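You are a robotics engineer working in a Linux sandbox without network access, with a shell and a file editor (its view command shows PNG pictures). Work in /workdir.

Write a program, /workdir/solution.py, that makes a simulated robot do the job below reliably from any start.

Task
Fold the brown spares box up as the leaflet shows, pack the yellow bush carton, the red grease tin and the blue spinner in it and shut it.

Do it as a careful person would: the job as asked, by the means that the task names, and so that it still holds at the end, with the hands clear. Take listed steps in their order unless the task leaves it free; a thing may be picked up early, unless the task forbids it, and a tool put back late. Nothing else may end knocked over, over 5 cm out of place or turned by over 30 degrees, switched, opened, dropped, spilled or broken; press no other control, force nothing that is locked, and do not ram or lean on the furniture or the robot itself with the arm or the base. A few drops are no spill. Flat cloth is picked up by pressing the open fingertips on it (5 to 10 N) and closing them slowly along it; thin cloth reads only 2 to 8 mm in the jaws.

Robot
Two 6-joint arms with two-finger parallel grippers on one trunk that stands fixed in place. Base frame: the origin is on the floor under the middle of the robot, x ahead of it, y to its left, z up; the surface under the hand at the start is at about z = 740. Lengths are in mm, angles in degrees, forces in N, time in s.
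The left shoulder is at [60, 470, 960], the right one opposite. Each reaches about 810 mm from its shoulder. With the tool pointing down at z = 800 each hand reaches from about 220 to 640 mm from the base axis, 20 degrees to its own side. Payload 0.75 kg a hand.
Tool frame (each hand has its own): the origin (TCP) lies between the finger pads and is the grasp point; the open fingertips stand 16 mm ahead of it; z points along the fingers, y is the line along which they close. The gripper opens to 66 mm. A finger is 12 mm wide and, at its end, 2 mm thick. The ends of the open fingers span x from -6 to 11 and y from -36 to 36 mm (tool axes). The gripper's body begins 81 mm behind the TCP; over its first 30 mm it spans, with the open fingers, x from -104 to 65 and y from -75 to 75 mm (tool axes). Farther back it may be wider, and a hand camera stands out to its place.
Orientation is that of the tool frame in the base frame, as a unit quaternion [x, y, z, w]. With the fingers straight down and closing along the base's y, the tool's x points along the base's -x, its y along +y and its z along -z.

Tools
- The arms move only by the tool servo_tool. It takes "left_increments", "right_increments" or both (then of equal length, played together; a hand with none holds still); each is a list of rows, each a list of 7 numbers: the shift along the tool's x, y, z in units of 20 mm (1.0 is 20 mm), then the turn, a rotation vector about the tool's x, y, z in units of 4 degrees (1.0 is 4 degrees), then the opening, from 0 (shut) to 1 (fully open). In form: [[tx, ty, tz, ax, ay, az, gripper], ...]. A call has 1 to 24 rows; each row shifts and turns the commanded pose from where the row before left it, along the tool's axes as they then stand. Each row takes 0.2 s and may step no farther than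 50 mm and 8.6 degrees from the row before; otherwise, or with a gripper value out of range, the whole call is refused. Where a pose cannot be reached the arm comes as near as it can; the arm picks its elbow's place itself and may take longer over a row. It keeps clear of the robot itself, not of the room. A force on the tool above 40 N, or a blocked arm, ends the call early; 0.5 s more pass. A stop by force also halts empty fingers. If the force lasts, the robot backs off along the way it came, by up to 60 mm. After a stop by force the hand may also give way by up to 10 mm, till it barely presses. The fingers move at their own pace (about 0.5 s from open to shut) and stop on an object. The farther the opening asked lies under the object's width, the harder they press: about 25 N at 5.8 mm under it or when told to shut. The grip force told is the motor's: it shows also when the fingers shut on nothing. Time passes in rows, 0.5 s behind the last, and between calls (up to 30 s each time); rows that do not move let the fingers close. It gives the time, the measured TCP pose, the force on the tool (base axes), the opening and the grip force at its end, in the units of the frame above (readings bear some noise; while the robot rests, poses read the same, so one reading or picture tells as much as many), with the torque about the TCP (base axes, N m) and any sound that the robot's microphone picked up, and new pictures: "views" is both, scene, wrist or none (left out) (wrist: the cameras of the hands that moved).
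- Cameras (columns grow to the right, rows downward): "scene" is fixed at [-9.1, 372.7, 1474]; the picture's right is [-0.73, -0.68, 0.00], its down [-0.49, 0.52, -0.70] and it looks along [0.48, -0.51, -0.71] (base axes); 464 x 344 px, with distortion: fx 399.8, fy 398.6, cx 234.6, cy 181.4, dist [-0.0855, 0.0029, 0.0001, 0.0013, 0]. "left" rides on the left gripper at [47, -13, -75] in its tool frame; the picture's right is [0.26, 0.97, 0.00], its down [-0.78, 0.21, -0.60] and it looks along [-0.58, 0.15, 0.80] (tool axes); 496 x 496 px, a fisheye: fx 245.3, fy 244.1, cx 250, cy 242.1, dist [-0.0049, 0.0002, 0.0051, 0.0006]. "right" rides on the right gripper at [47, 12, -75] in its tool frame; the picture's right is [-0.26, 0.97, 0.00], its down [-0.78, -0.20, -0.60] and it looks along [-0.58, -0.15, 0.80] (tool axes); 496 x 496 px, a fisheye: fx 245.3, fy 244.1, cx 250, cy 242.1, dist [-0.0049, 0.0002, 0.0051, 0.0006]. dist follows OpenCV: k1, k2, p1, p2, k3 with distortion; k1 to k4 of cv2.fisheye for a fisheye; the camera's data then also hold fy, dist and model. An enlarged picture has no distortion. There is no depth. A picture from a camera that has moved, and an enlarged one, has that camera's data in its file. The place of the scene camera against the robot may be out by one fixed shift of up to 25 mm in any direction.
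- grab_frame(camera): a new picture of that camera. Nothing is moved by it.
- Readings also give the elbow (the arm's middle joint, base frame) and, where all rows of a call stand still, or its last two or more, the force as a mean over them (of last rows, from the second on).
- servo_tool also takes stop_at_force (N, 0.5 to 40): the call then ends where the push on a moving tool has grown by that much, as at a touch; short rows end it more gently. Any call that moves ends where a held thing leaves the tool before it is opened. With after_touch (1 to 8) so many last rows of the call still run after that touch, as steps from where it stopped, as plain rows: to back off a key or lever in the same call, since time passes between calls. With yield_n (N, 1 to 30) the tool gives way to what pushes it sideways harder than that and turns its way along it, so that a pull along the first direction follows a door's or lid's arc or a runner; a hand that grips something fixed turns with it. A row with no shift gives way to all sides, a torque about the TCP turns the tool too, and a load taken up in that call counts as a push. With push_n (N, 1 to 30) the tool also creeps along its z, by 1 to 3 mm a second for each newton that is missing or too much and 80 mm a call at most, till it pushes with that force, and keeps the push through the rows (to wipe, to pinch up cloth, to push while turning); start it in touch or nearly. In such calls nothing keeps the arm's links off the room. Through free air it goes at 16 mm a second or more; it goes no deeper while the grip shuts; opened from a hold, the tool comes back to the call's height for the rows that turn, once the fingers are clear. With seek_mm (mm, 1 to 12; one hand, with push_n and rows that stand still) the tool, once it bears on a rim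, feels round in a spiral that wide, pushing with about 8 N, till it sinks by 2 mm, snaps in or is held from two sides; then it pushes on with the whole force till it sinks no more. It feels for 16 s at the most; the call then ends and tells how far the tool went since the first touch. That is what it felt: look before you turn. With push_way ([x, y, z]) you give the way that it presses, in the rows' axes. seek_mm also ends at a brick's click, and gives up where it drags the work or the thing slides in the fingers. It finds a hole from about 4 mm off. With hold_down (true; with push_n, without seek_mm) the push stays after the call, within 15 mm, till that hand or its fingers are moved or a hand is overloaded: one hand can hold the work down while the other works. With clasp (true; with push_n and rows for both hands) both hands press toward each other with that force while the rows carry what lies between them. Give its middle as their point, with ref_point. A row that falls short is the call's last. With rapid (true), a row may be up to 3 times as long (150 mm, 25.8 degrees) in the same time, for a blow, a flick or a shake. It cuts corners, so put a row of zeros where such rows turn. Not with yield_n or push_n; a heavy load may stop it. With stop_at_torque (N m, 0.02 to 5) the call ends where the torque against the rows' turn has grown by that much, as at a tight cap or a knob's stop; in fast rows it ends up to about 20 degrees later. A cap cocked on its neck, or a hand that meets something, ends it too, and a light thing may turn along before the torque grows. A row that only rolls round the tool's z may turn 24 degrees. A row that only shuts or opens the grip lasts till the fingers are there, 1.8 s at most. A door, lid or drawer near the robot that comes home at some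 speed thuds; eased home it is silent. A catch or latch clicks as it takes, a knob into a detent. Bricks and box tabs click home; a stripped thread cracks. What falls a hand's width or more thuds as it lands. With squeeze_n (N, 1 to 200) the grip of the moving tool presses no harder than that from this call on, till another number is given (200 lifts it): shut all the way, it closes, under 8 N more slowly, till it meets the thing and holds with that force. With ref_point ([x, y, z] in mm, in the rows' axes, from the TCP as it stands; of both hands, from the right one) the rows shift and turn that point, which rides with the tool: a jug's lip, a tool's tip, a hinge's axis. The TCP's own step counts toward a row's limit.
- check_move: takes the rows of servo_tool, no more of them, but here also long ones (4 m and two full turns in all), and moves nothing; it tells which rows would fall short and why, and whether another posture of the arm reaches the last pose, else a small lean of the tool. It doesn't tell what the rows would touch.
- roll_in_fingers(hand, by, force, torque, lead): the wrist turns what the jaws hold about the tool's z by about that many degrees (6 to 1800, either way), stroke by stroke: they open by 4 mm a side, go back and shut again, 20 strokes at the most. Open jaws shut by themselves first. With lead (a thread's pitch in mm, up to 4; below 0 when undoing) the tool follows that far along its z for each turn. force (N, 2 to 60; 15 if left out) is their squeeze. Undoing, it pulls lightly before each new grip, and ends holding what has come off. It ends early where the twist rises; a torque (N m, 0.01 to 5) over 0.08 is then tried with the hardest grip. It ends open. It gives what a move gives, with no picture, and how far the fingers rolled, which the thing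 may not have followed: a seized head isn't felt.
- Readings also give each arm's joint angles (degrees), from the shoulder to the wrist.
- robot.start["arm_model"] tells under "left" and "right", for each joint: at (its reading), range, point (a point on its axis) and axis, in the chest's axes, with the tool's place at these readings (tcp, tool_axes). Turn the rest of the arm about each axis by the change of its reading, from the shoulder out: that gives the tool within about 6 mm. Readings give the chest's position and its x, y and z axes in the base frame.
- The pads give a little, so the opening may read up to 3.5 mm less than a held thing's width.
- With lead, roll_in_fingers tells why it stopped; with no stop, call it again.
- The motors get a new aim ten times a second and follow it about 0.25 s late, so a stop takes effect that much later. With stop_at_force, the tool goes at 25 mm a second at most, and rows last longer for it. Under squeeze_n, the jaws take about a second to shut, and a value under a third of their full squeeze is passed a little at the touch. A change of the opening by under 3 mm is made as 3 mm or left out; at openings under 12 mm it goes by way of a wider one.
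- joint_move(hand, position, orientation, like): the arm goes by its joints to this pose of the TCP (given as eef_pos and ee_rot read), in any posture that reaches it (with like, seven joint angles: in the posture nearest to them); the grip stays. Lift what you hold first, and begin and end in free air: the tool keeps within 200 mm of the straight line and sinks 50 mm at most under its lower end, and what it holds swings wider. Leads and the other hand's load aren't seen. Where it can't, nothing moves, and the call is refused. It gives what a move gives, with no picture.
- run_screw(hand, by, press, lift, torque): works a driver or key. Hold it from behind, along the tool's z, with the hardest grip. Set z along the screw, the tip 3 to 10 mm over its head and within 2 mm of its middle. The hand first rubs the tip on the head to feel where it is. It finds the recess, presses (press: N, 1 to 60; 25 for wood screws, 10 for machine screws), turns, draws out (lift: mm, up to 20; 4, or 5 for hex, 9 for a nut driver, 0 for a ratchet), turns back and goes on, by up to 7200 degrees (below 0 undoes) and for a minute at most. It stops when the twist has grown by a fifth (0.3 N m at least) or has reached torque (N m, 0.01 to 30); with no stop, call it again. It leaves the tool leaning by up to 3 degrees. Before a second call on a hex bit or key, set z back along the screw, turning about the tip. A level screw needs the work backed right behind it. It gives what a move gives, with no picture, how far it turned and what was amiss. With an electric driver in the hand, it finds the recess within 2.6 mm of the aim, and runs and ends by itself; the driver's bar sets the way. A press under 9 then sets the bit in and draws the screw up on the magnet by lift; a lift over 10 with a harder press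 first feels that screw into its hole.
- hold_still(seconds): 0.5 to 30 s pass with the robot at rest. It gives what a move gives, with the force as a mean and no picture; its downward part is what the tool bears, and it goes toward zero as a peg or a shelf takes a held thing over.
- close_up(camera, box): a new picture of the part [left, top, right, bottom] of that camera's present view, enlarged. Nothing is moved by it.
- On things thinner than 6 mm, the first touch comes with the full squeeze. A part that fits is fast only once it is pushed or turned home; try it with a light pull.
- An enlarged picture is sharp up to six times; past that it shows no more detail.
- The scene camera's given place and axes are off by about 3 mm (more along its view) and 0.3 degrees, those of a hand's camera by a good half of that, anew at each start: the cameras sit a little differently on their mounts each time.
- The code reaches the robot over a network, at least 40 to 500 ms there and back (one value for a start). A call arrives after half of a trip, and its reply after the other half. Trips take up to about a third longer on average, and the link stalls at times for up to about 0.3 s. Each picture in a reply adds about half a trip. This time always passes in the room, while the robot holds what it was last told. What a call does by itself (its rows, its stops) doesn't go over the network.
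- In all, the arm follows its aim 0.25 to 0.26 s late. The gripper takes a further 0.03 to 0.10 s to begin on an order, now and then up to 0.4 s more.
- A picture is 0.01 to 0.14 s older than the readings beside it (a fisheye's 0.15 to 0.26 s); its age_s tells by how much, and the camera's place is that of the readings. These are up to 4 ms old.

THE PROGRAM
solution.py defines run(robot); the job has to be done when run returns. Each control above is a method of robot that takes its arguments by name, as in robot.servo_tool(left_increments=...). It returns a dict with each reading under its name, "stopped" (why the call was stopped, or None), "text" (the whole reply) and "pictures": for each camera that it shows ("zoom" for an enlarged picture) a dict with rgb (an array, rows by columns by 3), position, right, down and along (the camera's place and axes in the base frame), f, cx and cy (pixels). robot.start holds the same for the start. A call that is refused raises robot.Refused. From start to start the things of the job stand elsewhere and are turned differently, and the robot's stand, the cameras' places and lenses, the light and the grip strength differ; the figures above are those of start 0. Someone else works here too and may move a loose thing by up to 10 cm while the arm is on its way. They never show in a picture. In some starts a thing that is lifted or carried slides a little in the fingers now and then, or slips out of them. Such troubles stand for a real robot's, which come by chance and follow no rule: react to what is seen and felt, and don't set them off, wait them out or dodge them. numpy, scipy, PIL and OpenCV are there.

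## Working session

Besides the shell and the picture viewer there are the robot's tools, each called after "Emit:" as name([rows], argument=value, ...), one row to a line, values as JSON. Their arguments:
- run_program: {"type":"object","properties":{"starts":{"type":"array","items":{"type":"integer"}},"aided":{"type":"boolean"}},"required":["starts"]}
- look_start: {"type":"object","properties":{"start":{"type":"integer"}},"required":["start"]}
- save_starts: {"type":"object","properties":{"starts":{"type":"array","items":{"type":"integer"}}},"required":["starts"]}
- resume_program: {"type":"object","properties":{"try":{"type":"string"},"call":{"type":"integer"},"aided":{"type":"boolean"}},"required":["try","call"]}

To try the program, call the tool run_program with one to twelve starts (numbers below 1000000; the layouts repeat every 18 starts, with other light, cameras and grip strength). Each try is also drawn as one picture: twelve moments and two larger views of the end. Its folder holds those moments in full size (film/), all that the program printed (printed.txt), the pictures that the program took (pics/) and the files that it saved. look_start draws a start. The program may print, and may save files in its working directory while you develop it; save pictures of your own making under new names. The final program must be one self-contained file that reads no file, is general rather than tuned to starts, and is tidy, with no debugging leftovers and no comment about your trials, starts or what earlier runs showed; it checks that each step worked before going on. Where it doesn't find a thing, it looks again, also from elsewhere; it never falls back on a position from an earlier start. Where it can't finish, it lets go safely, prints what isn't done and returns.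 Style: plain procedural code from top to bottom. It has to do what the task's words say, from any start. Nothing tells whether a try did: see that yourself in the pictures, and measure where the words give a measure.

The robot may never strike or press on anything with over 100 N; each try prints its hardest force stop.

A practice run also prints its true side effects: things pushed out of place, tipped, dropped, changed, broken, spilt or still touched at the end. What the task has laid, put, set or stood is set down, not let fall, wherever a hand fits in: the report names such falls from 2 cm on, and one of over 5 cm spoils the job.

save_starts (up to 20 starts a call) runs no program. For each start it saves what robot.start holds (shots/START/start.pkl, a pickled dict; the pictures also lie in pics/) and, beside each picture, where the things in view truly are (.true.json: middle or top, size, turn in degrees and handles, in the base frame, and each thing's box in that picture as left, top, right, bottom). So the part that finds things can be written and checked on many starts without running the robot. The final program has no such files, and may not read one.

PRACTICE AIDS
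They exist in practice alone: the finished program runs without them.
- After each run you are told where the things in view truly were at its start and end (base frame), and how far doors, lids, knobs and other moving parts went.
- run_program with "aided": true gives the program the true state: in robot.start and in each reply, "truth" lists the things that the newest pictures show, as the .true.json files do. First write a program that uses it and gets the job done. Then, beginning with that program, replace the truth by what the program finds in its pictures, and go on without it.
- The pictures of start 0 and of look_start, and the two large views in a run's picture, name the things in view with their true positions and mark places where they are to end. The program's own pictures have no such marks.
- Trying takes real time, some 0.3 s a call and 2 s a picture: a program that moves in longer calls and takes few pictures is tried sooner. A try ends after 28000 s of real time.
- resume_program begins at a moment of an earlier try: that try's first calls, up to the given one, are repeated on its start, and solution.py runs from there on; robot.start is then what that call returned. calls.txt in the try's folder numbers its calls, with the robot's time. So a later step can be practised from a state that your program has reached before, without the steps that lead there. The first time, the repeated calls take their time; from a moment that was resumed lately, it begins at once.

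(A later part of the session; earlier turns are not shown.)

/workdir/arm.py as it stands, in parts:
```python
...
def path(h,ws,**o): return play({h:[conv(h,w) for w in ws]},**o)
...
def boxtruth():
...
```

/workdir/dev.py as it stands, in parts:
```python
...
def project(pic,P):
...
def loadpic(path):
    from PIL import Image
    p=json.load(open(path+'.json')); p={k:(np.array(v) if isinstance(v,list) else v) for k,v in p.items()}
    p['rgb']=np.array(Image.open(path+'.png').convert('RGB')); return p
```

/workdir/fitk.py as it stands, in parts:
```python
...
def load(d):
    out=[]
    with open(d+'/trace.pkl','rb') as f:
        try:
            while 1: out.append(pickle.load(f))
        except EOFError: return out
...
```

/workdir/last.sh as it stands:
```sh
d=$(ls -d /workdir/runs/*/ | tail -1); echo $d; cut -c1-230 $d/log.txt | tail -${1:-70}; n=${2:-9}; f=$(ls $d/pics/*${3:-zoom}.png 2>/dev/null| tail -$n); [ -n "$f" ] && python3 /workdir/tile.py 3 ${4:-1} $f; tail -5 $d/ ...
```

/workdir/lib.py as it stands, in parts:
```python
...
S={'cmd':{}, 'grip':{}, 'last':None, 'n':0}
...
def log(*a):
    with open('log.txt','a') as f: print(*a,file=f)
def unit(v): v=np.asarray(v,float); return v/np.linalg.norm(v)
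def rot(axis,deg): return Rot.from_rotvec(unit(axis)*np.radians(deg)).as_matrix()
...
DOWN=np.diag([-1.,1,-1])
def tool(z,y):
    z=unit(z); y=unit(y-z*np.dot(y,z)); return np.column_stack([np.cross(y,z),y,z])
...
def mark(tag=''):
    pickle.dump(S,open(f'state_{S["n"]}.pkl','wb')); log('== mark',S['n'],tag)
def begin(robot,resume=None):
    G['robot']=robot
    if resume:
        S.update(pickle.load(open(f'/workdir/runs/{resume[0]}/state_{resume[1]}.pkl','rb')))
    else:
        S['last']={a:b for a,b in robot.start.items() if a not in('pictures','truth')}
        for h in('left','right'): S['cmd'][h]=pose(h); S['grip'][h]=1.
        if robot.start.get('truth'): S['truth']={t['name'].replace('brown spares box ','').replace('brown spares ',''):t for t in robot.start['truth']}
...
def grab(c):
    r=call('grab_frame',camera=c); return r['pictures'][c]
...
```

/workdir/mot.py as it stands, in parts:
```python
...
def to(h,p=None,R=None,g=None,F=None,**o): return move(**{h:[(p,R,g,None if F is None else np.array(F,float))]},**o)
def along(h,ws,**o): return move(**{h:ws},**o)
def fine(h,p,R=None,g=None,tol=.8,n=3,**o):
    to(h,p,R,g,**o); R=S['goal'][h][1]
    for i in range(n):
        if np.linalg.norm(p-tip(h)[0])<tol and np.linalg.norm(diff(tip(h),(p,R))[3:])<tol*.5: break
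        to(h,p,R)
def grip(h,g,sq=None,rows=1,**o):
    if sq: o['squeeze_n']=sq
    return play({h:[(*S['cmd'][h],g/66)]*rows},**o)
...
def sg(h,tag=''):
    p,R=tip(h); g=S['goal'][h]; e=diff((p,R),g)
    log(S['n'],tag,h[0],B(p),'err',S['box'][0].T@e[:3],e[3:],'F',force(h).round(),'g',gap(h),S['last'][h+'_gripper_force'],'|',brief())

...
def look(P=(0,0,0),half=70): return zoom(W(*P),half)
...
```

```bash
cd /workdir && cat model.py && cat dev.py && cat tile.py && ls runs | tail -5 && ls runs/022_start11 && cat shots/11/pics/*.true.json | head -c 3000
```

```text
import numpy as np, cv2
from scipy.spatial.transform import Rotation as Rot
from dev import project
ZB=749.5; HT=1.5
def mirror(poly): return [(-u,v) for u,v in poly][::-1]
SIDE=[(81.5,-83.5),(132.3,-83.5),(132.3,83.5),(81.5,83.5)]
EARF=[(85,83.5),(130.8,83.5),(130.8,123),(120.8,143),(85,143)]
EARB=[(u,-v) for u,v in EARF][::-1]
WING=[(77.5,-294.5),(120,-278),(120,-192),(112,-175),(103,-161),(95,-151.5),(86,-146),(77.5,-144.5)]
# name: parent, hinge point, hinge axis, outline (counter-clockwise, flat blank)
PANELS={
 'base':(None,None,None,[(-81.5,-86.5),(81.5,-86.5),(81.5,86.5),(-81.5,86.5)]),
 'sideF':('base',(81.5,0),(0,-1),SIDE),'sideN':('base',(-81.5,0),(0,1),mirror(SIDE)),
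 'earFF':('sideF',(0,83.5),(1,0),EARF),'earNF':('sideN',(0,83.5),(1,0),mirror(EARF)),
 'earFB':('sideF',(0,-83.5),(-1,0),EARB),'earNB':('sideN',(0,-83.5),(-1,0),mirror(EARB)),
 'front':('base',(0,86.5),(1,0),[(-81.5,86.5),(81.5,86.5),(83,93),(83,137.8),(-83,137.8),(-83,93)]),
 'top':('front',(0,137.8),(1,0),[(-79,137.8),(79,137.8),(79,144.6),(-79,144.6)]),
 'inner':('top',(0,144.6),(1,0),[(-79,144.6),(79,144.6),(76,193.8),(62,193.8),(60,196.8),(30,196.8),(28,193.8),(-28,193.8),(-30,196.8),(-60,196.8),(-62,193.8),(-76,193.8)]),
 'back':('base',(0,-86.5),(-1,0),[(-81.5,-138),(81.5,-138),(81.5,-86.5),(-81.5,-86.5)]),
 'lid':('back',(0,-138),(-1,0),[(-77.5,-301),(77.5,-301),(77.5,-138),(-77.5,-138)]),
 'wingF':('lid',(77.5,0),(0,-1),WING),'wingN':('lid',(-77.5,0),(0,1),mirror(WING)),
 'tuck':('lid',(0,-301),(-1,0),[(-61,-343),(61,-343),(72,-301),(-72,-301)])}
SLOTS=[[(26.5,77.5),(26.5,82.3),(63,82.3),(63,77.5)]]; SLOTS.append(mirror(SLOTS[0]))
def frames(ang):
    F={}
    for n,(par,pt,ax,_) in PANELS.items():
        if par is None: F[n]=(np.eye(3),np.zeros(3)); continue
        r=Rot.from_rotvec(np.array([*ax,0.])*np.radians(ang.get(n,0))).as_matrix(); p=np.array([*pt,0.])
        R,t=F[par]; F[n]=(R@r,R@(p-r@p)+t)
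    return F
def inside(poly,P):
    poly=np.array(poly,float); a=poly; b=np.roll(poly,-1,0); x=P[:,:1]; y=P[:,1:2]
    c=((a[:,1]>y)!=(b[:,1]>y))&(x<(b[:,0]-a[:,0])*(y-a[:,1])/(b[:,1]-a[:,1]+1e-12)+a[:,0])
    return c.sum(1)%2==1
def samples(step=5):
    out=[]
    for n,(_,_,_,poly) in PANELS.items():
        for pl in [poly]+(SLOTS if n=='base' else []):
            pl=np.array(pl,float)
            for a,b in zip(pl,np.roll(pl,-1,0)):
                L=np.linalg.norm(b-a); k=int(L/step)
                if L<4: continue
                k=max(k,1); t=(b-a)/L
                for i in range(k):
                    p=a+(b-a)*(i+.5)/k; q=(p+np.array([t[1],-t[0]])*.7)[None]
                    crease=pl.shape[0]==len(poly) and np.allclose(pl,poly) and any(inside(P[3],q)[0] for m,P in PANELS.items() if m!=n)
                    out.append((n,p,t,crease))
    return out
SM=samples()
if __name__=='__main__':
    from PIL import Image
    im=np.array(Image.open('rect.png')); 
    for n,p,t,cr in SM:
        x=(p[0]/1.005+ (899-502)/3+17.3-150+150)*3; 
        x=(p[0]/1.005)*3+(899-502); y=646.5-p[1]/1.005*3
        cv2.circle(im,(int(x),int(y)),2,(0,0,255) if cr else (255,0,0),-1)
    Image.fromarray(np.rot90(im)).save('v.png')
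import numpy as np, cv2, pickle, json
from scipy.spatial.transform import Rotation as Rot
np.set_printoptions(precision=1, suppress=True, linewidth=160)
def project(pic,P):
    P=np.asarray(P,float); d=P-pic['position']
    x=d@np.asarray(pic['right']); y=d@np.asarray(pic['down']); z=d@np.asarray(pic['along'])
    m=pic.get('model'); f=pic['f']; fy=pic.get('fy',f)
    if m=='fisheye':
        r=np.hypot(x,y)+1e-9; t=np.arctan2(r,z); k=pic['dist']
        td=t*(1+k[0]*t**2+k[1]*t**4+k[2]*t**6+k[3]*t**8); a=x/r*td; b=y/r*td
    else:
        a=x/z; b=y/z
        if m=='radial':
            k=pic['dist']; r2=a*a+b*b; s=1+k[0]*r2+k[1]*r2**2+k[4]*r2**3
            a,b=a*s+2*k[2]*a*b+k[3]*(r2+2*a*a), b*s+k[2]*(r2+2*b*b)+2*k[3]*a*b
    return np.stack([f*a+pic['cx'],fy*b+pic['cy']],-1)
def loadpic(path):
    from PIL import Image
    p=json.load(open(path+'.json')); p={k:(np.array(v) if isinstance(v,list) else v) for k,v in p.items()}
    p['rgb']=np.array(Image.open(path+'.png').convert('RGB')); return p
import sys, numpy as np
from PIL import Image, ImageDraw
def tile(files,out,cols=3,scale=1.0):
    ims=[Image.open(f).convert('RGB') for f in files]
    if scale!=1: ims=[i.resize((int(i.width*scale),int(i.height*scale)),Image.LANCZOS) for i in ims]
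    w=max(i.width for i in ims); h=max(i.height for i in ims)
    rows=(len(ims)+cols-1)//cols
    o=Image.new('RGB',(w*min(cols,len(ims)),h*rows))
    for k,i in enumerate(ims):
        ImageDraw.Draw(i).text((3,3),files[k].split('/')[-1][:-4],fill=(255,255,0))
        o.paste(i,((k%cols)*w,(k//cols)*h))
    o.save(out)
if __name__=='__main__':
    tile(sys.argv[3:],'/workdir/v.png',int(sys.argv[1]),float(sys.argv[2]))
018_start11
019_start11
020_start11
021_start11
022_start11
calls.txt
film
film.png
log.txt
pics
printed.txt
solution.py
state_37.pkl
state_47.pkl
state_59.pkl
state_71.pkl
state_80.pkl
trace.pkl
{"time_s": 0.0, "things": [{"name": "brown spares box", "centre": [402.0, -103.0, 749.0], "size": [163.0, 173.0, 3.0], "yaw": -180.0, "tilt": 0, "foot_top_z": [748.0, 751.0], "box": [-10, 9, 141, 177]}, {"name": "yellow bush carton", "centre": [435.0, 186.0, 758.0], "size": [56.0, 36.0, 20.0], "yaw": -17.0, "tilt": 0, "foot_top_z": [748.0, 768.0], "box": [205, 116, 249, 164]}, {"name": "brown spares box inside", "top": [402.0, -105.0, 751.0], "size": [136.0, 136.0], "yaw": -180.0}, {"name": "red grease tin", "centre": [329.0, 254.0, 755.0], "size": [44.0, 44.0, 20.0], "yaw": -84.0, "tilt": 14, "foot_top_z": [739.0, 770.0], "box": [278, 65, 318, 100]}, {"name": "blue spinner", "centre": [360.0, 171.0, 758.0], "size": [42.0, 42.0, 20.0], "yaw": -111.0, "tilt": 0, "foot_top_z": [748.0, 768.0], "box": [211, 71, 246, 103]}, {"name": "brown spares box right side", "centre": [295.0, -103.0, 749.0], "moves": "turns", "axis": [0.0, 1.0, 0.0], "pivot": [321.0, -103.0, 749.0], "now": -0.0, "shut_open": [90.0, 0.0], "box": [-2, -20, 138, 95]}, {"name": "black work board", "centre": [402.0, -150.0, 744.0], "size": [780.0, 350.0, 8.0], "yaw": -90.0, "tilt": 0, "foot_top_z": [740.0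, 748.0], "box": [-30, -34, 332, 232]}, {"name": "brown spares box right front ear", "centre": [295.0, 9.0, 749.0], "handles": [[299.0, 32.0, 749.0]], "moves": "turns", "axis": [1.0, 0.0, 0.0], "pivot": [294.0, -20.0, 749.0], "now": -0.0, "shut_open": [90.0, 0.0], "box": [94, 3, 159, 59]}, {"name": "brown spares box front wall", "centre": [402.0, 9.0, 749.0], "moves": "turns", "axis": [1.0, 0.0, 0.0], "pivot": [402.0, -17.0, 749.0], "now": -0.0, "shut_open": [90.0, 0.0], "box": [78, 35, 154, 160]}, {"name": "brown spares box right back ear", "centre": [295.0, -215.0, 749.0], "handles": [[299.0, -237.0, 749.0]], "moves": "turns", "axis": [-1.0, 0.0, 0.0], "pivot": [294.0, -187.0, 749.0], "now": 0.0, "shut_open": [90.0, 0.0], "box": [8, 15, 48, 63]}, {"name": "brown spares box back wall", "centre": [402.0, -216.0, 749.0], "moves": "turns", "axis": [-1.0, 0.0, 0.0], "pivot": [402.0, -190.0, 749.0], "now": -0.0, "shut_open": [90.0, 0.0], "box": [-23, 26, 72, 162]}, {"name": "brown spares box wall top", "centre": [402.0, 38.0, 749.0], "moves": "turns", "axis": [1.0, 0.0, 0.0], "pivot": [402.0, 34.0, 749.0], "now": 0.0, "shut_open": [90.0, 0.0], "box": [117, 46, 153, 153]}, {"name": "brown spares box left side", "centre": [509.0, -103.0, 749.0], "moves": "turns", "axis": [0.0, -1.0, 0.0], "pivot": [484.0, -103.0, 749.0], "now": -0.0, "shut_open": [90.0, 0.0], "box": [23, 119, 110, 188]}, {"name": "brown spares box inner wall", "centre": [402.0, 66.0, 749.0], "handles": [[402.0, 83.0, 749.0]], "moves": "turns", "axis": [1.0, 0.0, 0.0], "pivot": [402.0, 41.0, 749.0], "now": 0.0, "shut_open": [90.0, 0.0], "box": [121, 43, 181, 157]}, {"name": "brown spares box left front ear", "centre": [509.0, 9.0, 749.0], "handles": [[499.0, 32.0, 749.0]], "moves": "turns", "axis": [1.0, 0.0, 0.0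], "pivot": 
```

View /workdir/start0/pics/000_scene.png

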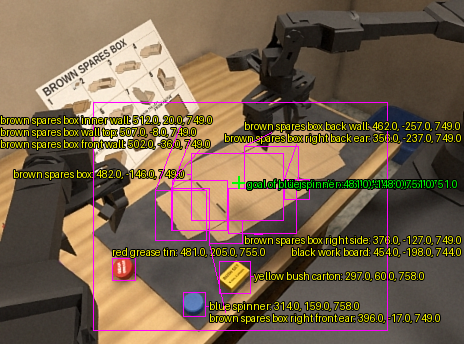

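```bash
cd /workdir && cat cal.py && cat runs/022_start11/log.txt | cut -c1-200 && ls pics start0/pics shots/11/pics
```

```text
import sys,pickle
from model import *
np.set_printoptions(precision=1, suppress=True, linewidth=200)
from PIL import Image
E_=[s for s in SM if not s[3]]
P0=np.array([[*s[1],HT] for s in E_]); N0=np.array([[s[2][1],-s[2][0],0] for s in E_])
def fingermask(pic):
    g=cv2.GaussianBlur(pic['rgb'].astype(np.float32).max(2),(0,0),1); return g
def fit(pic,tcp,Rb,tb,x0=None,draw=None):
    rgb=pic['rgb'].astype(np.float32)
    L=cv2.GaussianBlur(rgb[...,0],(0,0),.7)
    W=P0@Rb.T+tb; WN=N0@Rb.T
    def cam(x):
        R=Rot.from_rotvec(np.radians(x[3:])).as_matrix(); c=dict(pic)
        c['position']=tcp+x[:3]+R@(pic['position']-tcp)
        for k in('right','down','along'): c[k]=R@pic[k]
        return c
    x=np.zeros(6) if x0 is None else x0.copy()
    for rng in (24,18,12,8,6,4,3,2,2):
        c=cam(x); q=project(c,W); t=project(c,W+np.cross([0,0,1],WN)*.5)-q; n=np.c_[t[:,1],-t[:,0]]; n/=np.linalg.norm(n,axis=1)[:,None]
        n*=np.sign(((project(c,W+WN*.5)-q)*n).sum(1))[:,None]
        s=np.arange(-rng-1,rng+1.01,.5); Q=(q[:,None]+n[:,None]*s[None,:,None]).astype(np.float32)
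        pr=cv2.remap(L,Q[...,0],Q[...,1],cv2.INTER_LINEAR)
        g=(pr[:,:-4]-pr[:,4:]); ss=s[2:-2]; k=np.argmax(g*np.exp(-.5*(ss/rng)**2),1); i=np.arange(len(q))
        kk=np.clip(k,1,g.shape[1]-2); d=ss[kk]+.5*np.clip(.5*(g[i,kk-1]-g[i,kk+1])/(g[i,kk-1]-2*g[i,kk]+g[i,kk+1]-1e-6),-1,1)
        ok=(g[i,k]>15)&(np.linalg.norm(q-[pic['cx'],pic['cy']],axis=1)<250)&(q>3).all(1)&(q<492).all(1)&(pr[i,np.minimum(k+7,len(s)-1)]>38)
        tgt=q+n*d[:,None]
        for it in range(4):
            f=lambda x:((project(cam(x),W)-tgt)*n).sum(1)[ok]
            r=f(x); J=np.stack([(f(x+e*.01)-r)/.01 for e in np.eye(6)],1); w=1/(1+(r/(rng/5))**2)**2
            x=x-np.linalg.solve((J.T*w)@J+np.eye(6)*1e-2,(J.T*w)@r)
    r=f(x)
    if draw is not None:
        im=pic['rgb'].copy()
        for p,o in zip(project(cam(x),W),ok):
            if 0<p[0]<495 and 0<p[1]<495: im[int(p[1]+.5),int(p[0]+.5)]=(0,255,0) if o else (255,0,0)
        draw.append(im)
    return x,(np.abs(r)<1).sum(),ok.sum(),np.median(np.abs(r))
def boxpose(T):
    c=np.array(T['box']['centre'],float); num=0;den=0
    A=[];B=[]
    for k,uv in(('box',(0,0)),('right side',(-107,0)),('left side',(107,0)),('front wall',(0,112.2)),('back wall',(0,-112.2)),('inner wall',(0,169.5)),('lid',(0,-219.5)),('lid flap',(0,-321.5)),('wall top',(0,141.2)),('right back ear',(-107.5,-111.5)),('left back ear',(107.5,-111.5))):
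        if k in T: A.append(complex(*uv)); B.append(complex(*T[k]['centre'][:2]))
    A=np.array(A);B=np.array(B); z=np.sum((B-B.mean())*np.conj(A-A.mean())); z/=abs(z); t=B.mean()-z*A.mean()
    return Rot.from_rotvec([0,0,np.angle(z)]).as_matrix(),np.array([t.real,t.imag,ZB])
if __name__=='__main__':
    data,T=pickle.load(open(sys.argv[1]+'/cal.pkl','rb')); Rb,tb=boxpose(T); ims=[]; out=[]
    for h,r,pic in data:
        tcp=np.array(r[h+'_eef_pos']); R=Rot.from_quat(r[h+'_ee_rot']).as_matrix()
        x,a,b,m=fit(pic,tcp,Rb,tb,draw=ims); out.append((h,r,x,a,b,m))
        print(h[0],x[:3],x[3:],'tool',R.T@x[:3],R.T@x[3:],a,b,round(m,2),np.array(r[h+'_joint angles'])[[0,1,3,4,5,6]].round())
    pickle.dump(out,open(sys.argv[1]+'/err.pkl','wb'))
    Image.fromarray(np.vstack([np.hstack(ims[i*3:i*3+3]) for i in range(2)])).save('v.png')
32 down r [-105.5  -21.     0.4] err [-0.4 -1.   0. ] [-0.3 -0.3 -0.2] F [-1. -3. 18.] g 62.8 0.0 | box[-0.  0.  0.] y0 t0 
33 pinch r [-104.   -21.     0.5] err [-1.  -0.   0.1] [-0.   0.  -0.3] F [-6. -8. 20.] g 59.1 15.5 | box[-0.  0.  0.] y0 t0 
34 lean r [-104.   -20.6   11.6] err [-2.4  0.3 -0.9] [-0.7 -1.4  1.1] F [-11.  -7.  20.] g 53.1 11.6 | box[-0.  0.  0.] y0 t0 sN=26
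35 lean r [-100.6  -20.7   19.2] err [-6.3  0.3 -2.2] [-1.4 -2.5  3.3] F [-15. -10.  27.] g 48.2 15.3 | box[-0.  0.  0.] y0 t0 sN=46
37 off r [-100.   -21.    92.8] err [ 0.6 -0.3  3.6] [ 0.3 -0.2 -0.1] F [11. 10. -4.] g 56.2 0.0 | box[-0.  0.  0.] y0 t0 sN=19
== mark 37 
42 down r [104.4 -42.6   1.5] err [-0.7 -2.6 -0.2] [-0.9 -0.3  0.3] F [ 9.  7. 18.] g 62.1 0.0 | box[-0.  0.  0.] y0 t0 sN=19
43 pinch r [102.  -48.4   3.2] err [ 0.1 -5.8  1.7] [-1.1 -1.   1.5] F [12.  9.  4.] g 39.7 6.7 | box[-8. -3.  0.] y0 t0 sF=2 sN=19
44 lean r [ 88.8 -52.7   3. ] err [-12.1  -4.3  -8.5] [-1.7  2.3  0.5] F [9. 7. 0.] g 0.0 12.8 | box[-11.  -4.   0.] y-1 t0 sN=19
45 lean r [ 86.6 -55.2   3.3] err [-10.5  -6.8 -15.5] [-0.1  4.  -1. ] F [ 1. -0. 11.] g 0.0 13.1 | box[-11.  -4.   0.] y-1 t0 sN=19
47 off r [ 85.8 -56.3  74.3] err [-0.8 -1.1  1. ] [-0.1  0.1 -0.1] F [-9. -5.  2.] g 8.0 0.1 | box[-12.  -4.   0.] y-1 t0 sN=19
== mark 47 
54 down r [  90.4 -236.    -0.5] err [-3.1 -1.  -0.8] [-0.2  0.5  0.2] F [-2. -0. 22.] g 61.7 0.2 | box[-0.  0.  0.] y-1 t0 sN=19
55 pinch r [  87.5 -237.     0.7] err [-0.5 -1.   1.1] [ 0.1 -0.5 -0.2] F [12.  3.  2.] g 41.7 6.4 | box[-3.  2.  0.] y-3 t0 wF=2 sN=19
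56 lean r [  73.9 -239.8    1.6] err [-12.   -2.8  -7.6] [-0.6  2.5 -1.1] F [ 6.  3. -0.] g 0.0 19.9 | box[-5.  2.  0.] y-4 t0 sN=19
57 lean r [  69.4 -240.     2.1] err [-11.9  -3.  -14.1] [ 0.7  4.  -1. ] F [4. 1. 9.] g 0.0 19.9 | box[-5.  2.  0.] y-4 t0 sN=19
59 off r [  68.1 -240.8   69.4] err [-1.3 -0.8 -2.7] [-0.2  0.7 -0.1] F [-4. -3. -4.] g 8.0 0.2 | box[-5.  2.  1.] y-5 t0 sN=19
== mark 59 
66 down r [ -94.7 -235.3    0.3] err [-1.2 -0.3 -0. ] [0.  0.3 0. ] F [ 0.  1. 12.] g 61.3 0.1 | box[ 0. -0.  0.] y-5 t0 sN=19
67 pinch r [ -93.5 -235.8    0.3] err [-1.3 -0.4  0. ] [-0.1  0.2 -0. ] F [-5. -2. 14.] g 53.2 15.4 | box[ 0. -0.  0.] y-5 t0 sN=19
68 lean r [ -96.8 -235.6    9.7] err [-5.8  0.2 -1.3] [-0.5  0.3  1. ] F [-8. -0. 14.] g 40.1 12.0 | box[ 0. -0.  0.] y-4 t0 wN=25 sN=19
69 lean r [ -91.1 -235.8   16. ] err [-6.8 -0.  -2.6] [-0.7 -0.7  1.7] F [-19.  -2.  27.] g 40.0 14.6 | box[ 0. -0.  0.] y-4 t0 wN=47 sN=19
71 off r [ -91.  -236.5   86.9] err [ 0.  -0.8  0.9] [-0.1 -0.1 -0.1] F [10.  4. -4.] g 48.0 0.5 | box[ 13.  -4. 101.] y-6 t30 bk=-3 lid=-5 wN=19 sN=19
== mark 71 
75 down r [   0.1 -316.2    2.1] err [0.1 0.5 1.8] [-0.  -0.2 -0.3] F [-6. -1. 27.] g 60.0 0.1 | box[ 238. -435.   11.] y-98 t8 bk=-1 fw=-1 wN=8 sN=20
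76 pinch r [   0.5 -330.2    1.3] err [  0.4 -16.5  -0.9] [-0.5  1.1 -1.3] F [ -8. -10.  27.] g 31.1 6.4 | box[ 238. -434.   10.] y-98 t7 bk=-1 fw=-1 wN=7 sN=20
77 lean r [  -4.9 -327.3    1.9] err [-5.5  2.1 -5.8] [ 1.2  0.3 -1.2] F [-6. -3.  4.] g 0.0 11.5 | box[ 237. -435.   12.] y-98 t8 bk=-1 fw=-1 wN=8 sN=20
78 lean r [  -7.7 -321.2    2.2] err [ -8.3   5.3 -11.4] [ 3.5  0.2 -1.8] F [-6. -4.  5.] g 0.0 11.6 | box[ 236. -435.   13.] y-98 t9 bk=-1 fw=-1 wN=9 sN=20
   >> 80 heard: thud, thud
80 off r [  -6.9 -322.    73.3] err [ 0.8 -0.8  1.1] [ 0.2 -0.2  0. ] F [ 8.  4. -4.] g 8.0 0.1 | box[ 217. -606. -742.] y91 t177 
== mark 80 
pics:

shots/11/pics:
000_left.json
000_left.png
000_left.true.json
000_right.json
000_right.png
000_right.true.json
000_scene.json
000_scene.png
000_scene.true.json

start0/pics:
000_left.json
000_left.png
000_right.json
000_right.png
000_scene.json
000_scene.png
```

```bash
cd /workdir && cat > top.py <<'E'
import sys,pickle,json,glob
from dev import *
from PIL import Image, ImageDraw
def rect(pic,z=745,x=(150,720),y=(-60,560),s=.6):
    X,Y=np.meshgrid(np.arange(x[1],x[0],-1/s),np.arange(y[1],y[0],-1/s),indexing='ij')
    P=np.stack([X,Y,0*X+z],-1); q=project(pic,P).astype(np.float32)
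    d=P-pic['position']; ok=(d@np.asarray(pic['along']))/np.linalg.norm(d,axis=-1)>.55
    return cv2.remap(pic['rgb'],q[...,0],q[...,1],cv2.INTER_LINEAR)*ok[...,None]
ims=[]
for k in map(int,sys.argv[1:]):
    im=Image.fromarray(rect(loadpic(f'shots/{k}/pics/000_left')).astype(np.uint8)); d=ImageDraw.Draw(im); d.text((2,2),str(k),fill=(255,255,0))
    for x in range(200,701,100):
        for y in range(0,501,100): d.ellipse([(560-y)*.6-1,(720-x)*.6-1,(560-y)*.6+1,(720-x)*.6+1],fill=(0,255,255) if (x,y)!=(400,300) else (255,0,0))
    ims.append(np.array(im))
Image.fromarray(np.vstack([np.hstack(ims[i:i+4]) for i in range(0,len(ims),4)])).save('v.png')
E
python3 top.py 0 1 2 5 7 10 11 12 15 16 17 6
python3 - <<'E'
import json,glob
for k in range(18):
    T={}
    for f in glob.glob(f'/workdir/shots/{k}/pics/*.true.json'):
        for t in json.load(open(f))['things']: T[t['name']]=t
    print(k,' '.join(f"{n.split()[-1]}({t['centre'][0]:.0f},{t['centre'][1]:.0f}{',t%d'%t['tilt'] if t.get('tilt') else ''})" for n,t in sorted(T.items()) if 'centre' in t and not n.startswith('brown spares box ')))
E
```

```text
0 board(454,-198) spinner(314,159) box(482,-146) plug(543,291,t90) tin(481,205,t15) plug(543,333,t90) plug(543,375,t90) carton(297,60)
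1 board(444,-253) spinner(320,90) box(444,-206) plug(543,241,t90) tin(434,106) carton(610,48)
2 board(449,-239) spinner(300,7) box(493,-263) plug(543,241,t90) tin(467,133) carton(503,-4)
3 board(456,-124) spinner(352,223) box(456,-78) plug(543,341,t90) tin(542,183) plug(543,383,t90) carton(607,166)
4 board(456,-124) spinner(319,104) box(457,-78) tin(438,184) carton(623,227)
5 board(397,-194) spinner(372,201,t23) box(398,-147) plug(493,291,t90) tin(523,62) carton(379,84)
6 board(417,-91) spinner(423,275) box(418,-44) tin(419,208) carton(287,175)
7 board(411,-184) spinner(527,52) box(412,-138) tin(396,172) carton(554,187)
8 board(455,-150) spinner(336,170) box(432,-125) plug(543,341,t90) tin(352,255,t15) plug(543,383,t90) plug(543,425,t90) carton(617,204)
9 board(445,-126) spinner(298,150) box(445,-80) plug(543,341,t90) tin(492,177) carton(550,176)
10 board(352,-150) spinner(492,247,t19) box(352,-103) plug(443,341,t90) tin(347,226) plug(443,383,t90) carton(511,118)
11 board(402,-150) spinner(360,171) box(402,-103) plug(493,341,t90) tin(329,254,t14) carton(435,186)
12 board(364,-194) spinner(311,127) box(365,-147) tin(408,173) carton(513,110)
13 board(416,-93) spinner(351,270) box(417,-46) plug(493,391,t90) tin(307,148) carton(491,203)
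14 board(405,-102) spinner(545,166) box(404,-55) plug(493,391,t90) tin(482,282) plug(493,433,t90) carton(549,270)
15 board(470,-184) spinner(383,93) box(470,-138) tin(562,153) carton(329,201)
16 board(402,-138) spinner(407,146) box(401,-91) plug(493,341,t90) tin(350,255,t23) plug(493,383,t90) carton(538,190)
17 board(396,-194) spinner(282,26) box(395,-148) tin(509,39) carton(385,131)
```

View /workdir/v.png

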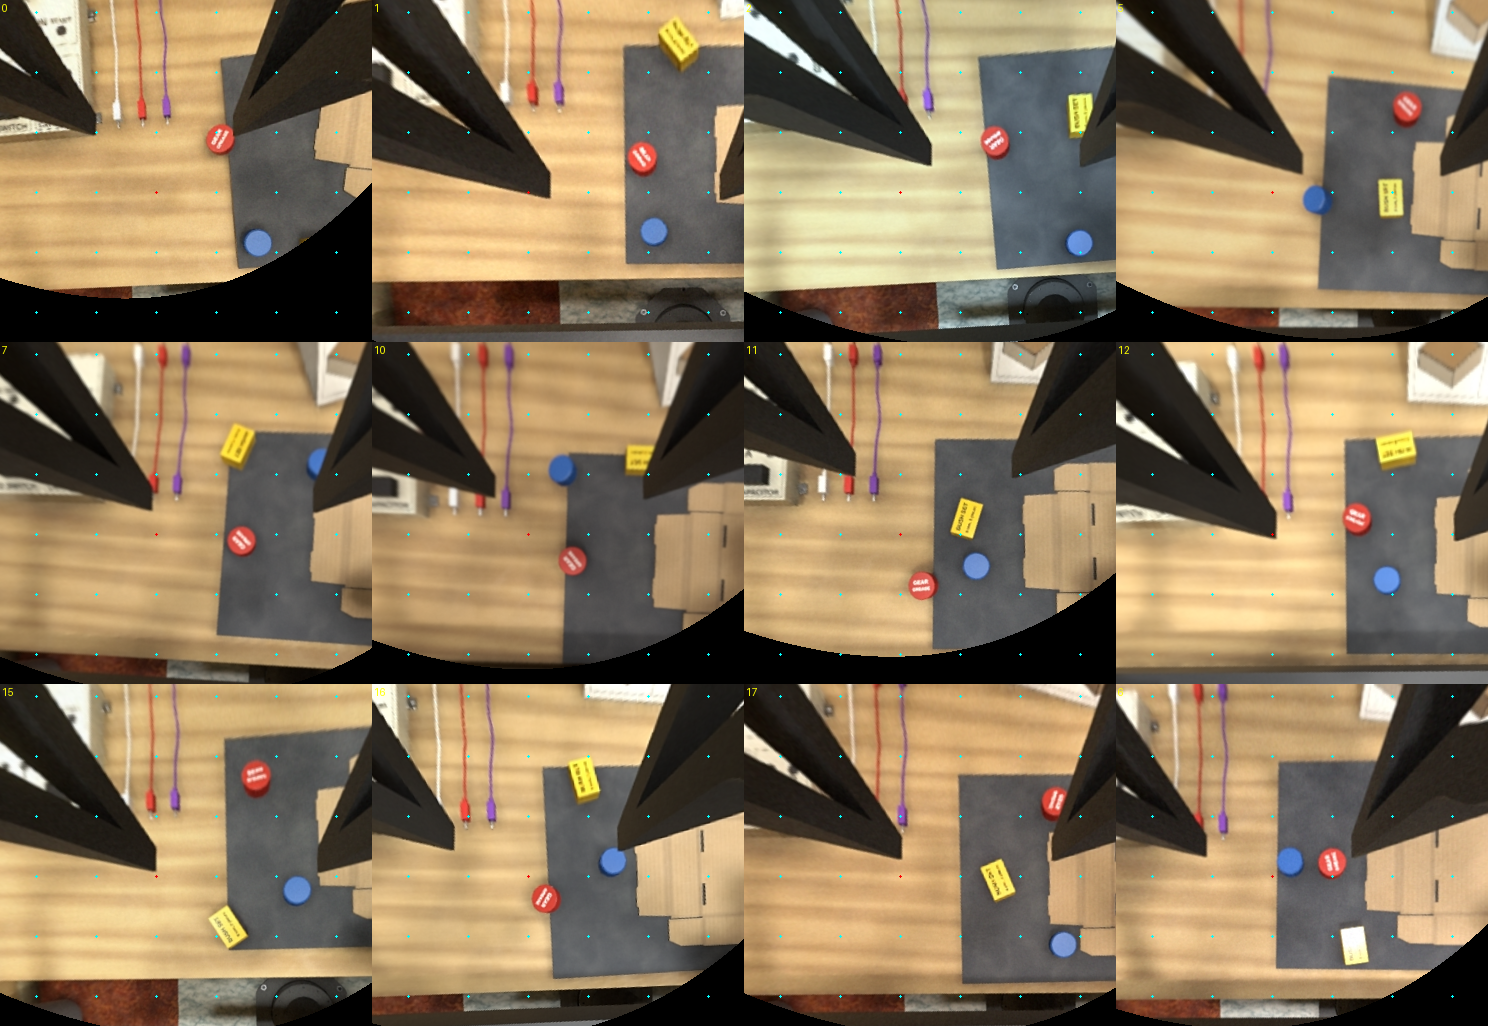

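```bash
cd /workdir && cat > stage.py <<'E'
from fold import *
def facing(h,y):
    """hand down, closing along y, turned the way that keeps the wrist roll small"""
    c=[tool(-Z,s*np.array(y,float)) for s in(1,-1)]; want=rot(Z,-40 if h=='left' else 40)@DOWN
    return max(c,key=lambda R:R[:,1]@want[:,1])
def reach(h,p,R,lim=585):
    for a in np.arange(0,46,2.):
        c=min((rot(R[:,1],s*a)@R for s in(1,-1)),key=lambda Q:np.linalg.norm(p-216*Q[:,2]-SHOULDER[h]))
        if np.linalg.norm(p-216*c[:,2]-SHOULDER[h])<lim: return c,a
    return c,99
def park():
    T=S['truth']; b=T['black work board']['centre']; h='left'; xs=max(b[0]-120,300); ys=max(b[1]+390+45,290)
    for k,n in enumerate(('yellow bush carton','red grease tin','blue spinner')):
        t=T[n]; p=np.array(t['centre'],float)
        ys_=[rot(Z,t['yaw'])@Y] if k==0 else [X]
        R0=facing(h,ys_[0]); R,a=reach(h,p,R0); c=p-Z*5
        to(h,c+Z*80,R,66); fine(h,c+Z*25,R,tol=2); to(h,c,R,step=10); grip(h,0,sq=8,rows=6); sg(h,'grip')
        d=np.array([xs,ys+80*(2-k),740+6.]); R2=facing(h,X)@R0.T@R
        along(h,[(c+Z*70,R),(d+Z*70,R2),(d+Z*10,R2)]); sg(h,'over'); to(h,d,R2,step=4); grip(h,66,rows=3); to(h,d+Z*70)
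def drag(goal,yaw=0,F=10):
    h='right'; c=W(0,-75,1.5); R=WR(rot(Z,90)@DOWN)
    to(h,c+Z*60,R,66); fine(h,c+Z*5,R); to(h,c,R,F=-F*Z,step=2.5); sg(h,'press')
    Rg=rot(Z,yaw); g=np.array([*goal,749.5])+Rg@[0,-75,1.5]; d=unit(g-c)
    to(h,g,Rg@rot(Z,90)@DOWN,F=-F*Z+d*F*.4,step=12); sg(h,'dragged'); to(h,F=0*Z); to(h,g+Z*70)
E
cat > solution.py <<'E'
import sys; sys.path.insert(0,'/workdir')
from stage import *
def run(robot):
    begin(robot,('015_start11',25))
    grab('scene'); log(S['truth'].keys())
    T=S['truth']; T.update({t['name']:t for t in json.load(open('/workdir/shots/11/pics/000_left.true.json'))['things'] if 'spares' not in t['name']})
    park(); to('left',[300,300,950],DOWN); mark()
    drag((390,0)); look(); boxtruth(); log(S['box']); mark()
    grab('left')
E
grep -n "truth" lib.py | head; cat runs/015_start11/calls.txt | sed -n 20,27p
```

```text
20:    if 'left_eef_pos' in r: S['last']={a:b for a,b in r.items() if a not in('pictures','truth')}
22:    if r.get('truth'): S['truth']={t['name'].replace('brown spares box ','').replace('brown spares ',''):t for t in r['truth']}
31:        S['last']={a:b for a,b in robot.start.items() if a not in('pictures','truth')}
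33:        if robot.start.get('truth'): S['truth']={t['name'].replace('brown spares box ','').replace('brown spares ',''):t for t in robot.start['truth']}
78:    T=S.get('truth',{}); b=T.get('box')
20 40.8 s grab_frame
21 44.5 s servo_tool
22 44.9 s grab_frame
23 48.1 s servo_tool
24 48.6 s grab_frame
25 51.9 s servo_tool
26 55.8 s servo_tool
27 57.5 s servo_tool
```

Emit:
resume_program(try="015_start11", call=25, aided=true)

```text
start 11: the program ran to its end; ended at 143 s after 43 calls; force stops 0; side effects: none; picture: runs/023_start11/film.png
truly, at the start (base frame, mm): brown spares box middle [402.0, -103.0, 749.0], turned -180.0 degrees; yellow bush carton middle [435.0, 186.0, 758.0], turned -17.0 degrees; brown spares box inside top [402.0, -105.0, 751.0], turned -180.0 degrees; red grease tin middle [329.0, 254.0, 755.0], turned -84.0 degrees; blue spinner middle [360.0, 171.0, 758.0], turned -111.0 degrees; brown spares box right side middle [295.0, -103.0, 749.0], turned to -0.0 degrees (shut 90.0, open 0.0); black work board middle [402.0, -150.0, 744.0], turned -90.0 degrees; brown spares box right front ear middle [295.0, 9.0, 749.0], turned to -0.0 degrees (shut 90.0, open 0.0); brown spares box front wall middle [402.0, 9.0, 749.0], turned to -0.0 degrees (shut 90.0, open 0.0); brown spares box right back ear middle [295.0, -215.0, 749.0], turned to 0.0 degrees (shut 90.0, open 0.0); brown spares box back wall middle [402.0, -216.0, 749.0], turned to -0.0 degrees (shut 90.0, open 0.0); brown spares box wall top middle [402.0, 38.0, 749.0], turned to 0.0 degrees (shut 90.0, open 0.0); brown spares box left side middle [509.0, -103.0, 749.0], turned to -0.0 degrees (shut 90.0, open 0.0); brown spares box inner wall middle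 [402.0, 66.0, 749.0], turned to 0.0 degrees (shut 90.0, open 0.0); brown spares box left front ear middle [509.0, 9.0, 749.0], turned to -0.0 degrees (shut 90.0, open 0.0); purple plug middle [493.0, 341.0, 746.0], turned 90.0 degrees
truly, at the end (base frame, mm): brown spares box middle [401.0, -67.0, 749.0], turned -179.0 degrees; yellow bush carton middle [296.0, 446.0, 750.0], turned -90.0 degrees; brown spares box inside top [401.0, -69.0, 751.0], turned -179.0 degrees; red grease tin middle [298.0, 372.0, 750.0], turned -82.0 degrees; blue spinner middle [298.0, 288.0, 750.0], turned -110.0 degrees; black work board middle [402.0, -150.0, 744.0], turned -90.0 degrees; brown spares box right side middle [294.0, -69.0, 750.0], turned to 0.0 degrees (shut 90.0, open 0.0); brown spares box back wall middle [403.0, -179.0, 749.0], turned to 0.0 degrees (shut 90.0, open 0.0); brown spares box front wall middle [399.0, 45.0, 750.0], turned to 0.0 degrees (shut 90.0, open 0.0); brown spares box left side middle [508.0, -65.0, 750.0], turned to 0.0 degrees (shut 90.0, open 0.0); brown spares box wall top middle [399.0, 74.0, 750.0], turned to -0.0 degrees (shut 90.0, open 0.0); brown spares box right back ear middle [296.0, -180.0, 750.0], turned to 0.1 degrees (shut 90.0, open 0.0); brown spares box right front ear middle [292.0, 44.0, 750.0], turned to 0.0 degrees (shut 90.0, open 0.0); brown spares box left back ear middle [510.0, -177.0, 750.0], turned to 0.1 degrees (shut 90.0, open 0.0); brown spares box left front ear middle [506.0, 47.0, 750.0], turned to 0.0 degrees (shut 90.0, open 0.0); brown spares box inner wall middle [399.0, 103.0, 750.0], turned to -0.0 degrees (shut 90.0, open 0.0)
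truly, parts that move: brown spares box right side turns from 90 (shut) to 0 (open) degrees: -0 at the start, -0 to -0 on the way, 0 at the end; brown spares box right front ear turns from 90 (shut) to 0 (open) degrees: -0 at the start, -0 to -0 on the way, 0 at the end; brown spares box front wall turns from 90 (shut) to 0 (open) degrees: -0 at the start, -0 to -0 on the way, 0 at the end; brown spares box right back ear turns from 90 (shut) to 0 (open) degrees: 0 at the start, 0 to 0.1 on the way, 0.1 at the end; brown spares box back wall turns from 90 (shut) to 0 (open) degrees: -0 at the start, -0 to -0 on the way, 0 at the end; brown spares box wall top turns from 90 (shut) to 0 (open) degrees: 0 at the start, 0 to 0 on the way, -0 at the end; brown spares box left side turns from 90 (shut) to 0 (open) degrees: -0 at the start, -0 to -0 on the way, 0 at the end; brown spares box inner wall turns from 90 (shut) to 0 (open) degrees: 0 at the start, 0 to 0 on the way, -0 at the end
```

```bash
cd /workdir && ./last.sh 40 3
```

```text
/workdir/runs/023_start11/
dict_keys(['box', 'yellow bush carton', 'inside', 'blue spinner', 'right back ear', 'right lid wing', 'back wall', 'lid', 'black work board', 'right side', 'left back ear', 'left lid wing', 'lid flap', 'left side', 'right front ea
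32 grip l [ 31.6 290.4   2.5] err [-1.3  1.  -1. ] [0.  0.2 0.1] F [-1.  1.  3.] g 35.2 7.2 | box[-0.  0.  0.] y0 t0 
33 over l [-102.   552.8    7.3] err [ 0.1 -0.6  0.8] [-0.1 -0.1 -0.4] F [1. 0. 4.] g 35.2 7.4 | box[-0.  0.  0.] y0 t0 
41 grip l [-73.5 357.7   2.1] err [-0.4  0.3  1.6] [ 0.   0.1 -0.1] F [ 1. -1.  4.] g 43.0 6.7 | box[-0.  0.  0.] y0 t0 
42 over l [-102.9  473.     4.9] err [-0.8 -0.4 -1.6] [-0.1 -0.1 -0. ] F [ 2. -2.  5.] g 42.9 6.5 | box[-0.  0.  0.] y0 t0 
51 grip l [-42.1 275.6   3.6] err [-0.   1.2  0.1] [ 0.1 -0.1  0.1] F [-2.  2.  3.] g 40.9 7.4 | box[-0.  0.  0.] y0 t0 
52 over l [-101.6  394.5    7.9] err [0.5 1.1 1.4] [ 0.1  0.1 -0.2] F [ 0. -1.  4.] g 40.9 7.3 | box[-0.  0.  0.] y0 t0 
== mark 56 
62 press r [ -0.8 -74.4   1.5] err [-0.8  0.6  0. ] [0.3 0.1 0.4] F [-2. -0. 12.] g 65.7 0.0 | box[-0.  0.  0.] y0 t0 
63 dragged r [-9.  25.2  1.9] err [ 3.  -3.2  0.4] [ 0.   0.1 -0.9] F [ -8. -14.   9.] g 65.9 0.0 | box[-1. 36.  0.] y1 t0 
(array([[ 1., -0.,  0.],
       [ 0.,  1.,  0.],
       [ 0.,  0.,  1.]]), array([401.2, -66.8, 749.5]))
== mark 67 
```

```bash
cd /workdir && cat > solution.py <<'E'
import sys; sys.path.insert(0,'/workdir')
from stage import *
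def t(R,g,F,d,z=1.5):
    h='right'; boxtruth(); c=W(0,-75,z); R=WR(R); d=np.array(d,float)
    to(h,c+Z*30,R,g); fine(h,c+Z*5,R); to(h,c,R,F=-F*Z,step=2.5); sg(h,f'press {F}')
    for k in (1,2): to(h,c+d*k/2,R,F=-F*Z+unit(d)*F*.6,step=5); sg(h,'   dragged')
    to(h,F=0*Z); to(h,c+d+Z*30)
def run(robot):
    begin(robot,('023_start11',56)); grab('scene')
    A=rot(Z,90)@DOWN
    t(A,66,22,(0,30,0)); t(A,66,4,(0,30,0)); t(A,0,10,(0,30,0)); t(rot(X,25)@A,66,10,(0,30,0),3.5); t(rot(X,30)@DOWN,0,10,(0,-30,0),2);t(rot(X,30)@DOWN,40,10,(0,-30,0),11.5)
E
```

```text
(no output)
```

Emit:
resume_program(try="023_start11", call=56, aided=true)

```text
start 11: the program crashed; ended at 137 s after 8 calls; force stops 1, the hardest at 40 N; side effects: spares box is still touched; picture: runs/024_start11/film.png
truly, at the start (base frame, mm): brown spares box middle [402.0, -103.0, 749.0], turned -180.0 degrees; yellow bush carton middle [435.0, 186.0, 758.0], turned -17.0 degrees; brown spares box inside top [402.0, -105.0, 751.0], turned -180.0 degrees; red grease tin middle [329.0, 254.0, 755.0], turned -84.0 degrees; blue spinner middle [360.0, 171.0, 758.0], turned -111.0 degrees; brown spares box right side middle [295.0, -103.0, 749.0], turned to -0.0 degrees (shut 90.0, open 0.0); black work board middle [402.0, -150.0, 744.0], turned -90.0 degrees; brown spares box right front ear middle [295.0, 9.0, 749.0], turned to -0.0 degrees (shut 90.0, open 0.0); brown spares box front wall middle [402.0, 9.0, 749.0], turned to -0.0 degrees (shut 90.0, open 0.0); brown spares box right back ear middle [295.0, -215.0, 749.0], turned to 0.0 degrees (shut 90.0, open 0.0); brown spares box back wall middle [402.0, -216.0, 749.0], turned to -0.0 degrees (shut 90.0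, open 0.0); brown spares box wall top middle [402.0, 38.0, 749.0], turned to 0.0 degrees (shut 90.0, open 0.0); brown spares box left side middle [509.0, -103.0, 749.0], turned to -0.0 degrees (shut 90.0, open 0.0); brown spares box inner wall middle [402.0, 66.0, 749.0], turned to 0.0 degrees (shut 90.0, open 0.0); brown spares box left front ear middle [509.0, 9.0, 749.0], turned to -0.0 degrees (shut 90.0, open 0.0); purple plug middle [493.0, 341.0, 746.0], turned 90.0 degrees
truly, at the end (base frame, mm): brown spares box middle [404.0, -99.0, 749.0], turned 180.0 degrees; yellow bush carton middle [296.0, 446.0, 750.0], turned -90.0 degrees; brown spares box inside top [404.0, -101.0, 751.0], turned 180.0 degrees; red grease tin middle [299.0, 371.0, 750.0], turned -81.0 degrees; blue spinner middle [298.0, 288.0, 750.0], turned -110.0 degrees; black work board middle [402.0, -150.0, 744.0], turned -90.0 degrees; brown spares box back wall middle [404.0, -211.0, 749.0], turned to 0.1 degrees (shut 90.0, open 0.0); brown spares box right back ear middle [297.0, -210.0, 750.0], turned to 0.1 degrees (shut 90.0, open 0.0); brown spares box left back ear middle [511.0, -211.0, 750.0], turned to 0.6 degrees (shut 90.0, open 0.0); brown spares box right side middle [297.0, -99.0, 749.0], turned to 0.0 degrees (shut 90.0, open 0.0); brown spares box left side middle [511.0, -99.0, 749.0], turned to 0.1 degrees (shut 90.0, open 0.0); brown spares box lid middle [404.0, -318.0, 750.0], turned to -0.1 degrees (shut 90.0, open 0.0); brown spares box right lid wing middle [307.0, -321.0, 750.0], turned to 0.0 degrees (shut 90.0, open 0.0); brown spares box left lid wing middle [500.0, -322.0, 750.0], turned to 0.0 degrees (shut 90.0, open 0.0); brown spares box front wall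 middle [404.0, 13.0, 749.0], turned to 0.0 degrees (shut 90.0, open 0.0); brown spares box wall top middle [404.0, 42.0, 750.0], turned to -0.0 degrees (shut 90.0, open 0.0)
truly, parts that move: brown spares box right side turns from 90 (shut) to 0 (open) degrees: -0 at the start, -0 to -0 on the way, 0 at the end; brown spares box right front ear turns from 90 (shut) to 0 (open) degrees: -0 at the start, -0 to -0 on the way, 0 at the end; brown spares box front wall turns from 90 (shut) to 0 (open) degrees: -0 at the start, -0 to -0 on the way, 0 at the end; brown spares box right back ear turns from 90 (shut) to 0 (open) degrees: 0 at the start, 0 to 0.1 on the way, 0.1 at the end; brown spares box back wall turns from 90 (shut) to 0 (open) degrees: -0 at the start, -0 to 0.1 on the way, 0.1 at the end; brown spares box wall top turns from 90 (shut) to 0 (open) degrees: 0 at the start, 0 to 0 on the way, -0 at the end; brown spares box left side turns from 90 (shut) to 0 (open) degrees: -0 at the start, -0 to 0.1 on the way, 0.1 at the end; brown spares box inner wall turns from 90 (shut) to 0 (open) degrees: 0 at the start, 0 to 0 on the way, -0 at the end
Traceback (most recent call last):
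  File "solution.py", line 11, in run
    t(A,66,22,(0,30,0)); t(A,66,4,(0,30,0)); t(A,0,10,(0,30,0)); t(rot(X,25)@A,66,10,(0,30,0),3.5); t(rot(X,30)@DOWN,0,10,(0,-30,0),2);t(rot(X,30)@DOWN,40,10,(0,-30,0),11.5)
    ~^^^^^^^^^^^^^^^^^^
  File "solution.py", line 6, in t
    for k in (1,2): to(h,c+d*k/2,R,F=-F*Z+unit(d)*F*.6,step=5); sg(h,'   dragged')
                    ~~^^^^^^^^^^^^^^^^^^^^^^^^^^^^^^^^^^^^^^^^
  File "/workdir/mot.py", line 39, in to
    def to(h,p=None,R=None,g=None,F=None,**o): return move(**{h:[(p,R,g,None if F is None else np.array(F,float))]},**o)
                                                      ~~~~^^^^^^^^^^^^^^^^^^^^^^^^^^^^^^^^^^^^^^^^^^^^^^^^^^^^^^^^^^^^^^
  File "/workdir/mot.py", line 38, in move
    return play(out,step=49,turn=8.5,**kw)
  File "/workdir/lib.py", line 61, in play
    if G.get('strict',1) and (r['stopped'] and 'stop_at_force' not in o or 'out of reach' in r['text']): raise RuntimeError('fault')
                                                                                                         ^^^^^^^^^^^^^^^^^^^^^^^^^^^
RuntimeError: fault
```

```bash
cd /workdir && ./last.sh 40 3
```

```text
/workdir/runs/024_start11/
63 press 22 r [ -2.4 -76.6   1.3] err [-2.4 -1.6 -0.2] [ 0.1  0.1 -0.2] F [ 2.  2. 22.] g 65.2 0.1 | box[0. 0. 0.] y0 t0 
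   >> 64 stopped in row 5 (right hand): the force on the tool passed its limit at 40 N (the readings are from after the stop); the commanded pose is now the measured one
    return play(out,step=49,turn=8.5,**kw)
  File "/workdir/lib.py", line 61, in play
    if G.get('strict',1) and (r['stopped'] and 'stop_at_force' not in o or 'out of reach' in r['text']): raise RuntimeError('fault')
                                                                                                         ^^^^^^^^^^^^^^^^^^^^^^^^^^^
RuntimeError: fault
```

```bash
cd /workdir && cat >> stage.py <<'E'
def yaw(): return np.degrees(np.arctan2(S['box'][0][1,0],S['box'][0][0,0]))
def shove(c,n,axle,dist):
    """push at edge point c (box frame) along n by dist, steering the blank square about axle"""
    h='right'; n=np.array(n,float); Rb=S['box'][0]; y0=yaw(); dy=np.clip(-y0,-dist/5,dist/5)
    R0=facing(h,WR(np.cross(Z,n))); c=np.array([*c,-1.5])-n*5.5; R,a=reach(h,W(*(c-n*12)),R0,595); c[2]+=5*sin(a)
    to(h,W(*(c-n*12))+Z*60,R,66); fine(h,W(*(c-n*12))+Z*5,R,tol=1.2); to(h,W(*(c-n*12)),R,F=-3*Z,step=2.5); sg(h,'down')
    A=W(*axle); ws=[(W(*c),R)]
    for s in np.linspace(0,1,int(dist/10)+2)[1:]:
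        Q=rot(Z,dy*s); ws.append((A+rot(Z,dy*s/2)@Rb@n*dist*s+Q@(W(*c)-A),Q@R,None,-3*Z+Rb@n*3))
    along(h,ws,step=12); sg(h,'pushed'); p=tip(h)[0]; along(h,[(p-Rb@n*6+Z*4,None,None,0*Z),(p-Rb@n*8+Z*60,)])
def square(goal=(390,0)):
    for k in range(4):
        e=np.array(goal)-S['box'][1][:2]; log('box',S['box'][1],yaw())
        if abs(e[0])>12: s=-np.sign(e[0]); shove((s*131.5,-75),-s*X,(-s*148,-75,0),abs(e[0]))
        elif e[1]>12: shove((0,-343),Y,(0,0,0),e[1])
        else: return
        boxtruth()
E
cat > solution.py <<'E'
import sys; sys.path.insert(0,'/workdir')
from stage import *
def run(robot):
    begin(robot,('023_start11',56)); grab('scene')
    square((430,-103)); square(); mark(); look()
E
```

```text
(no output)
```

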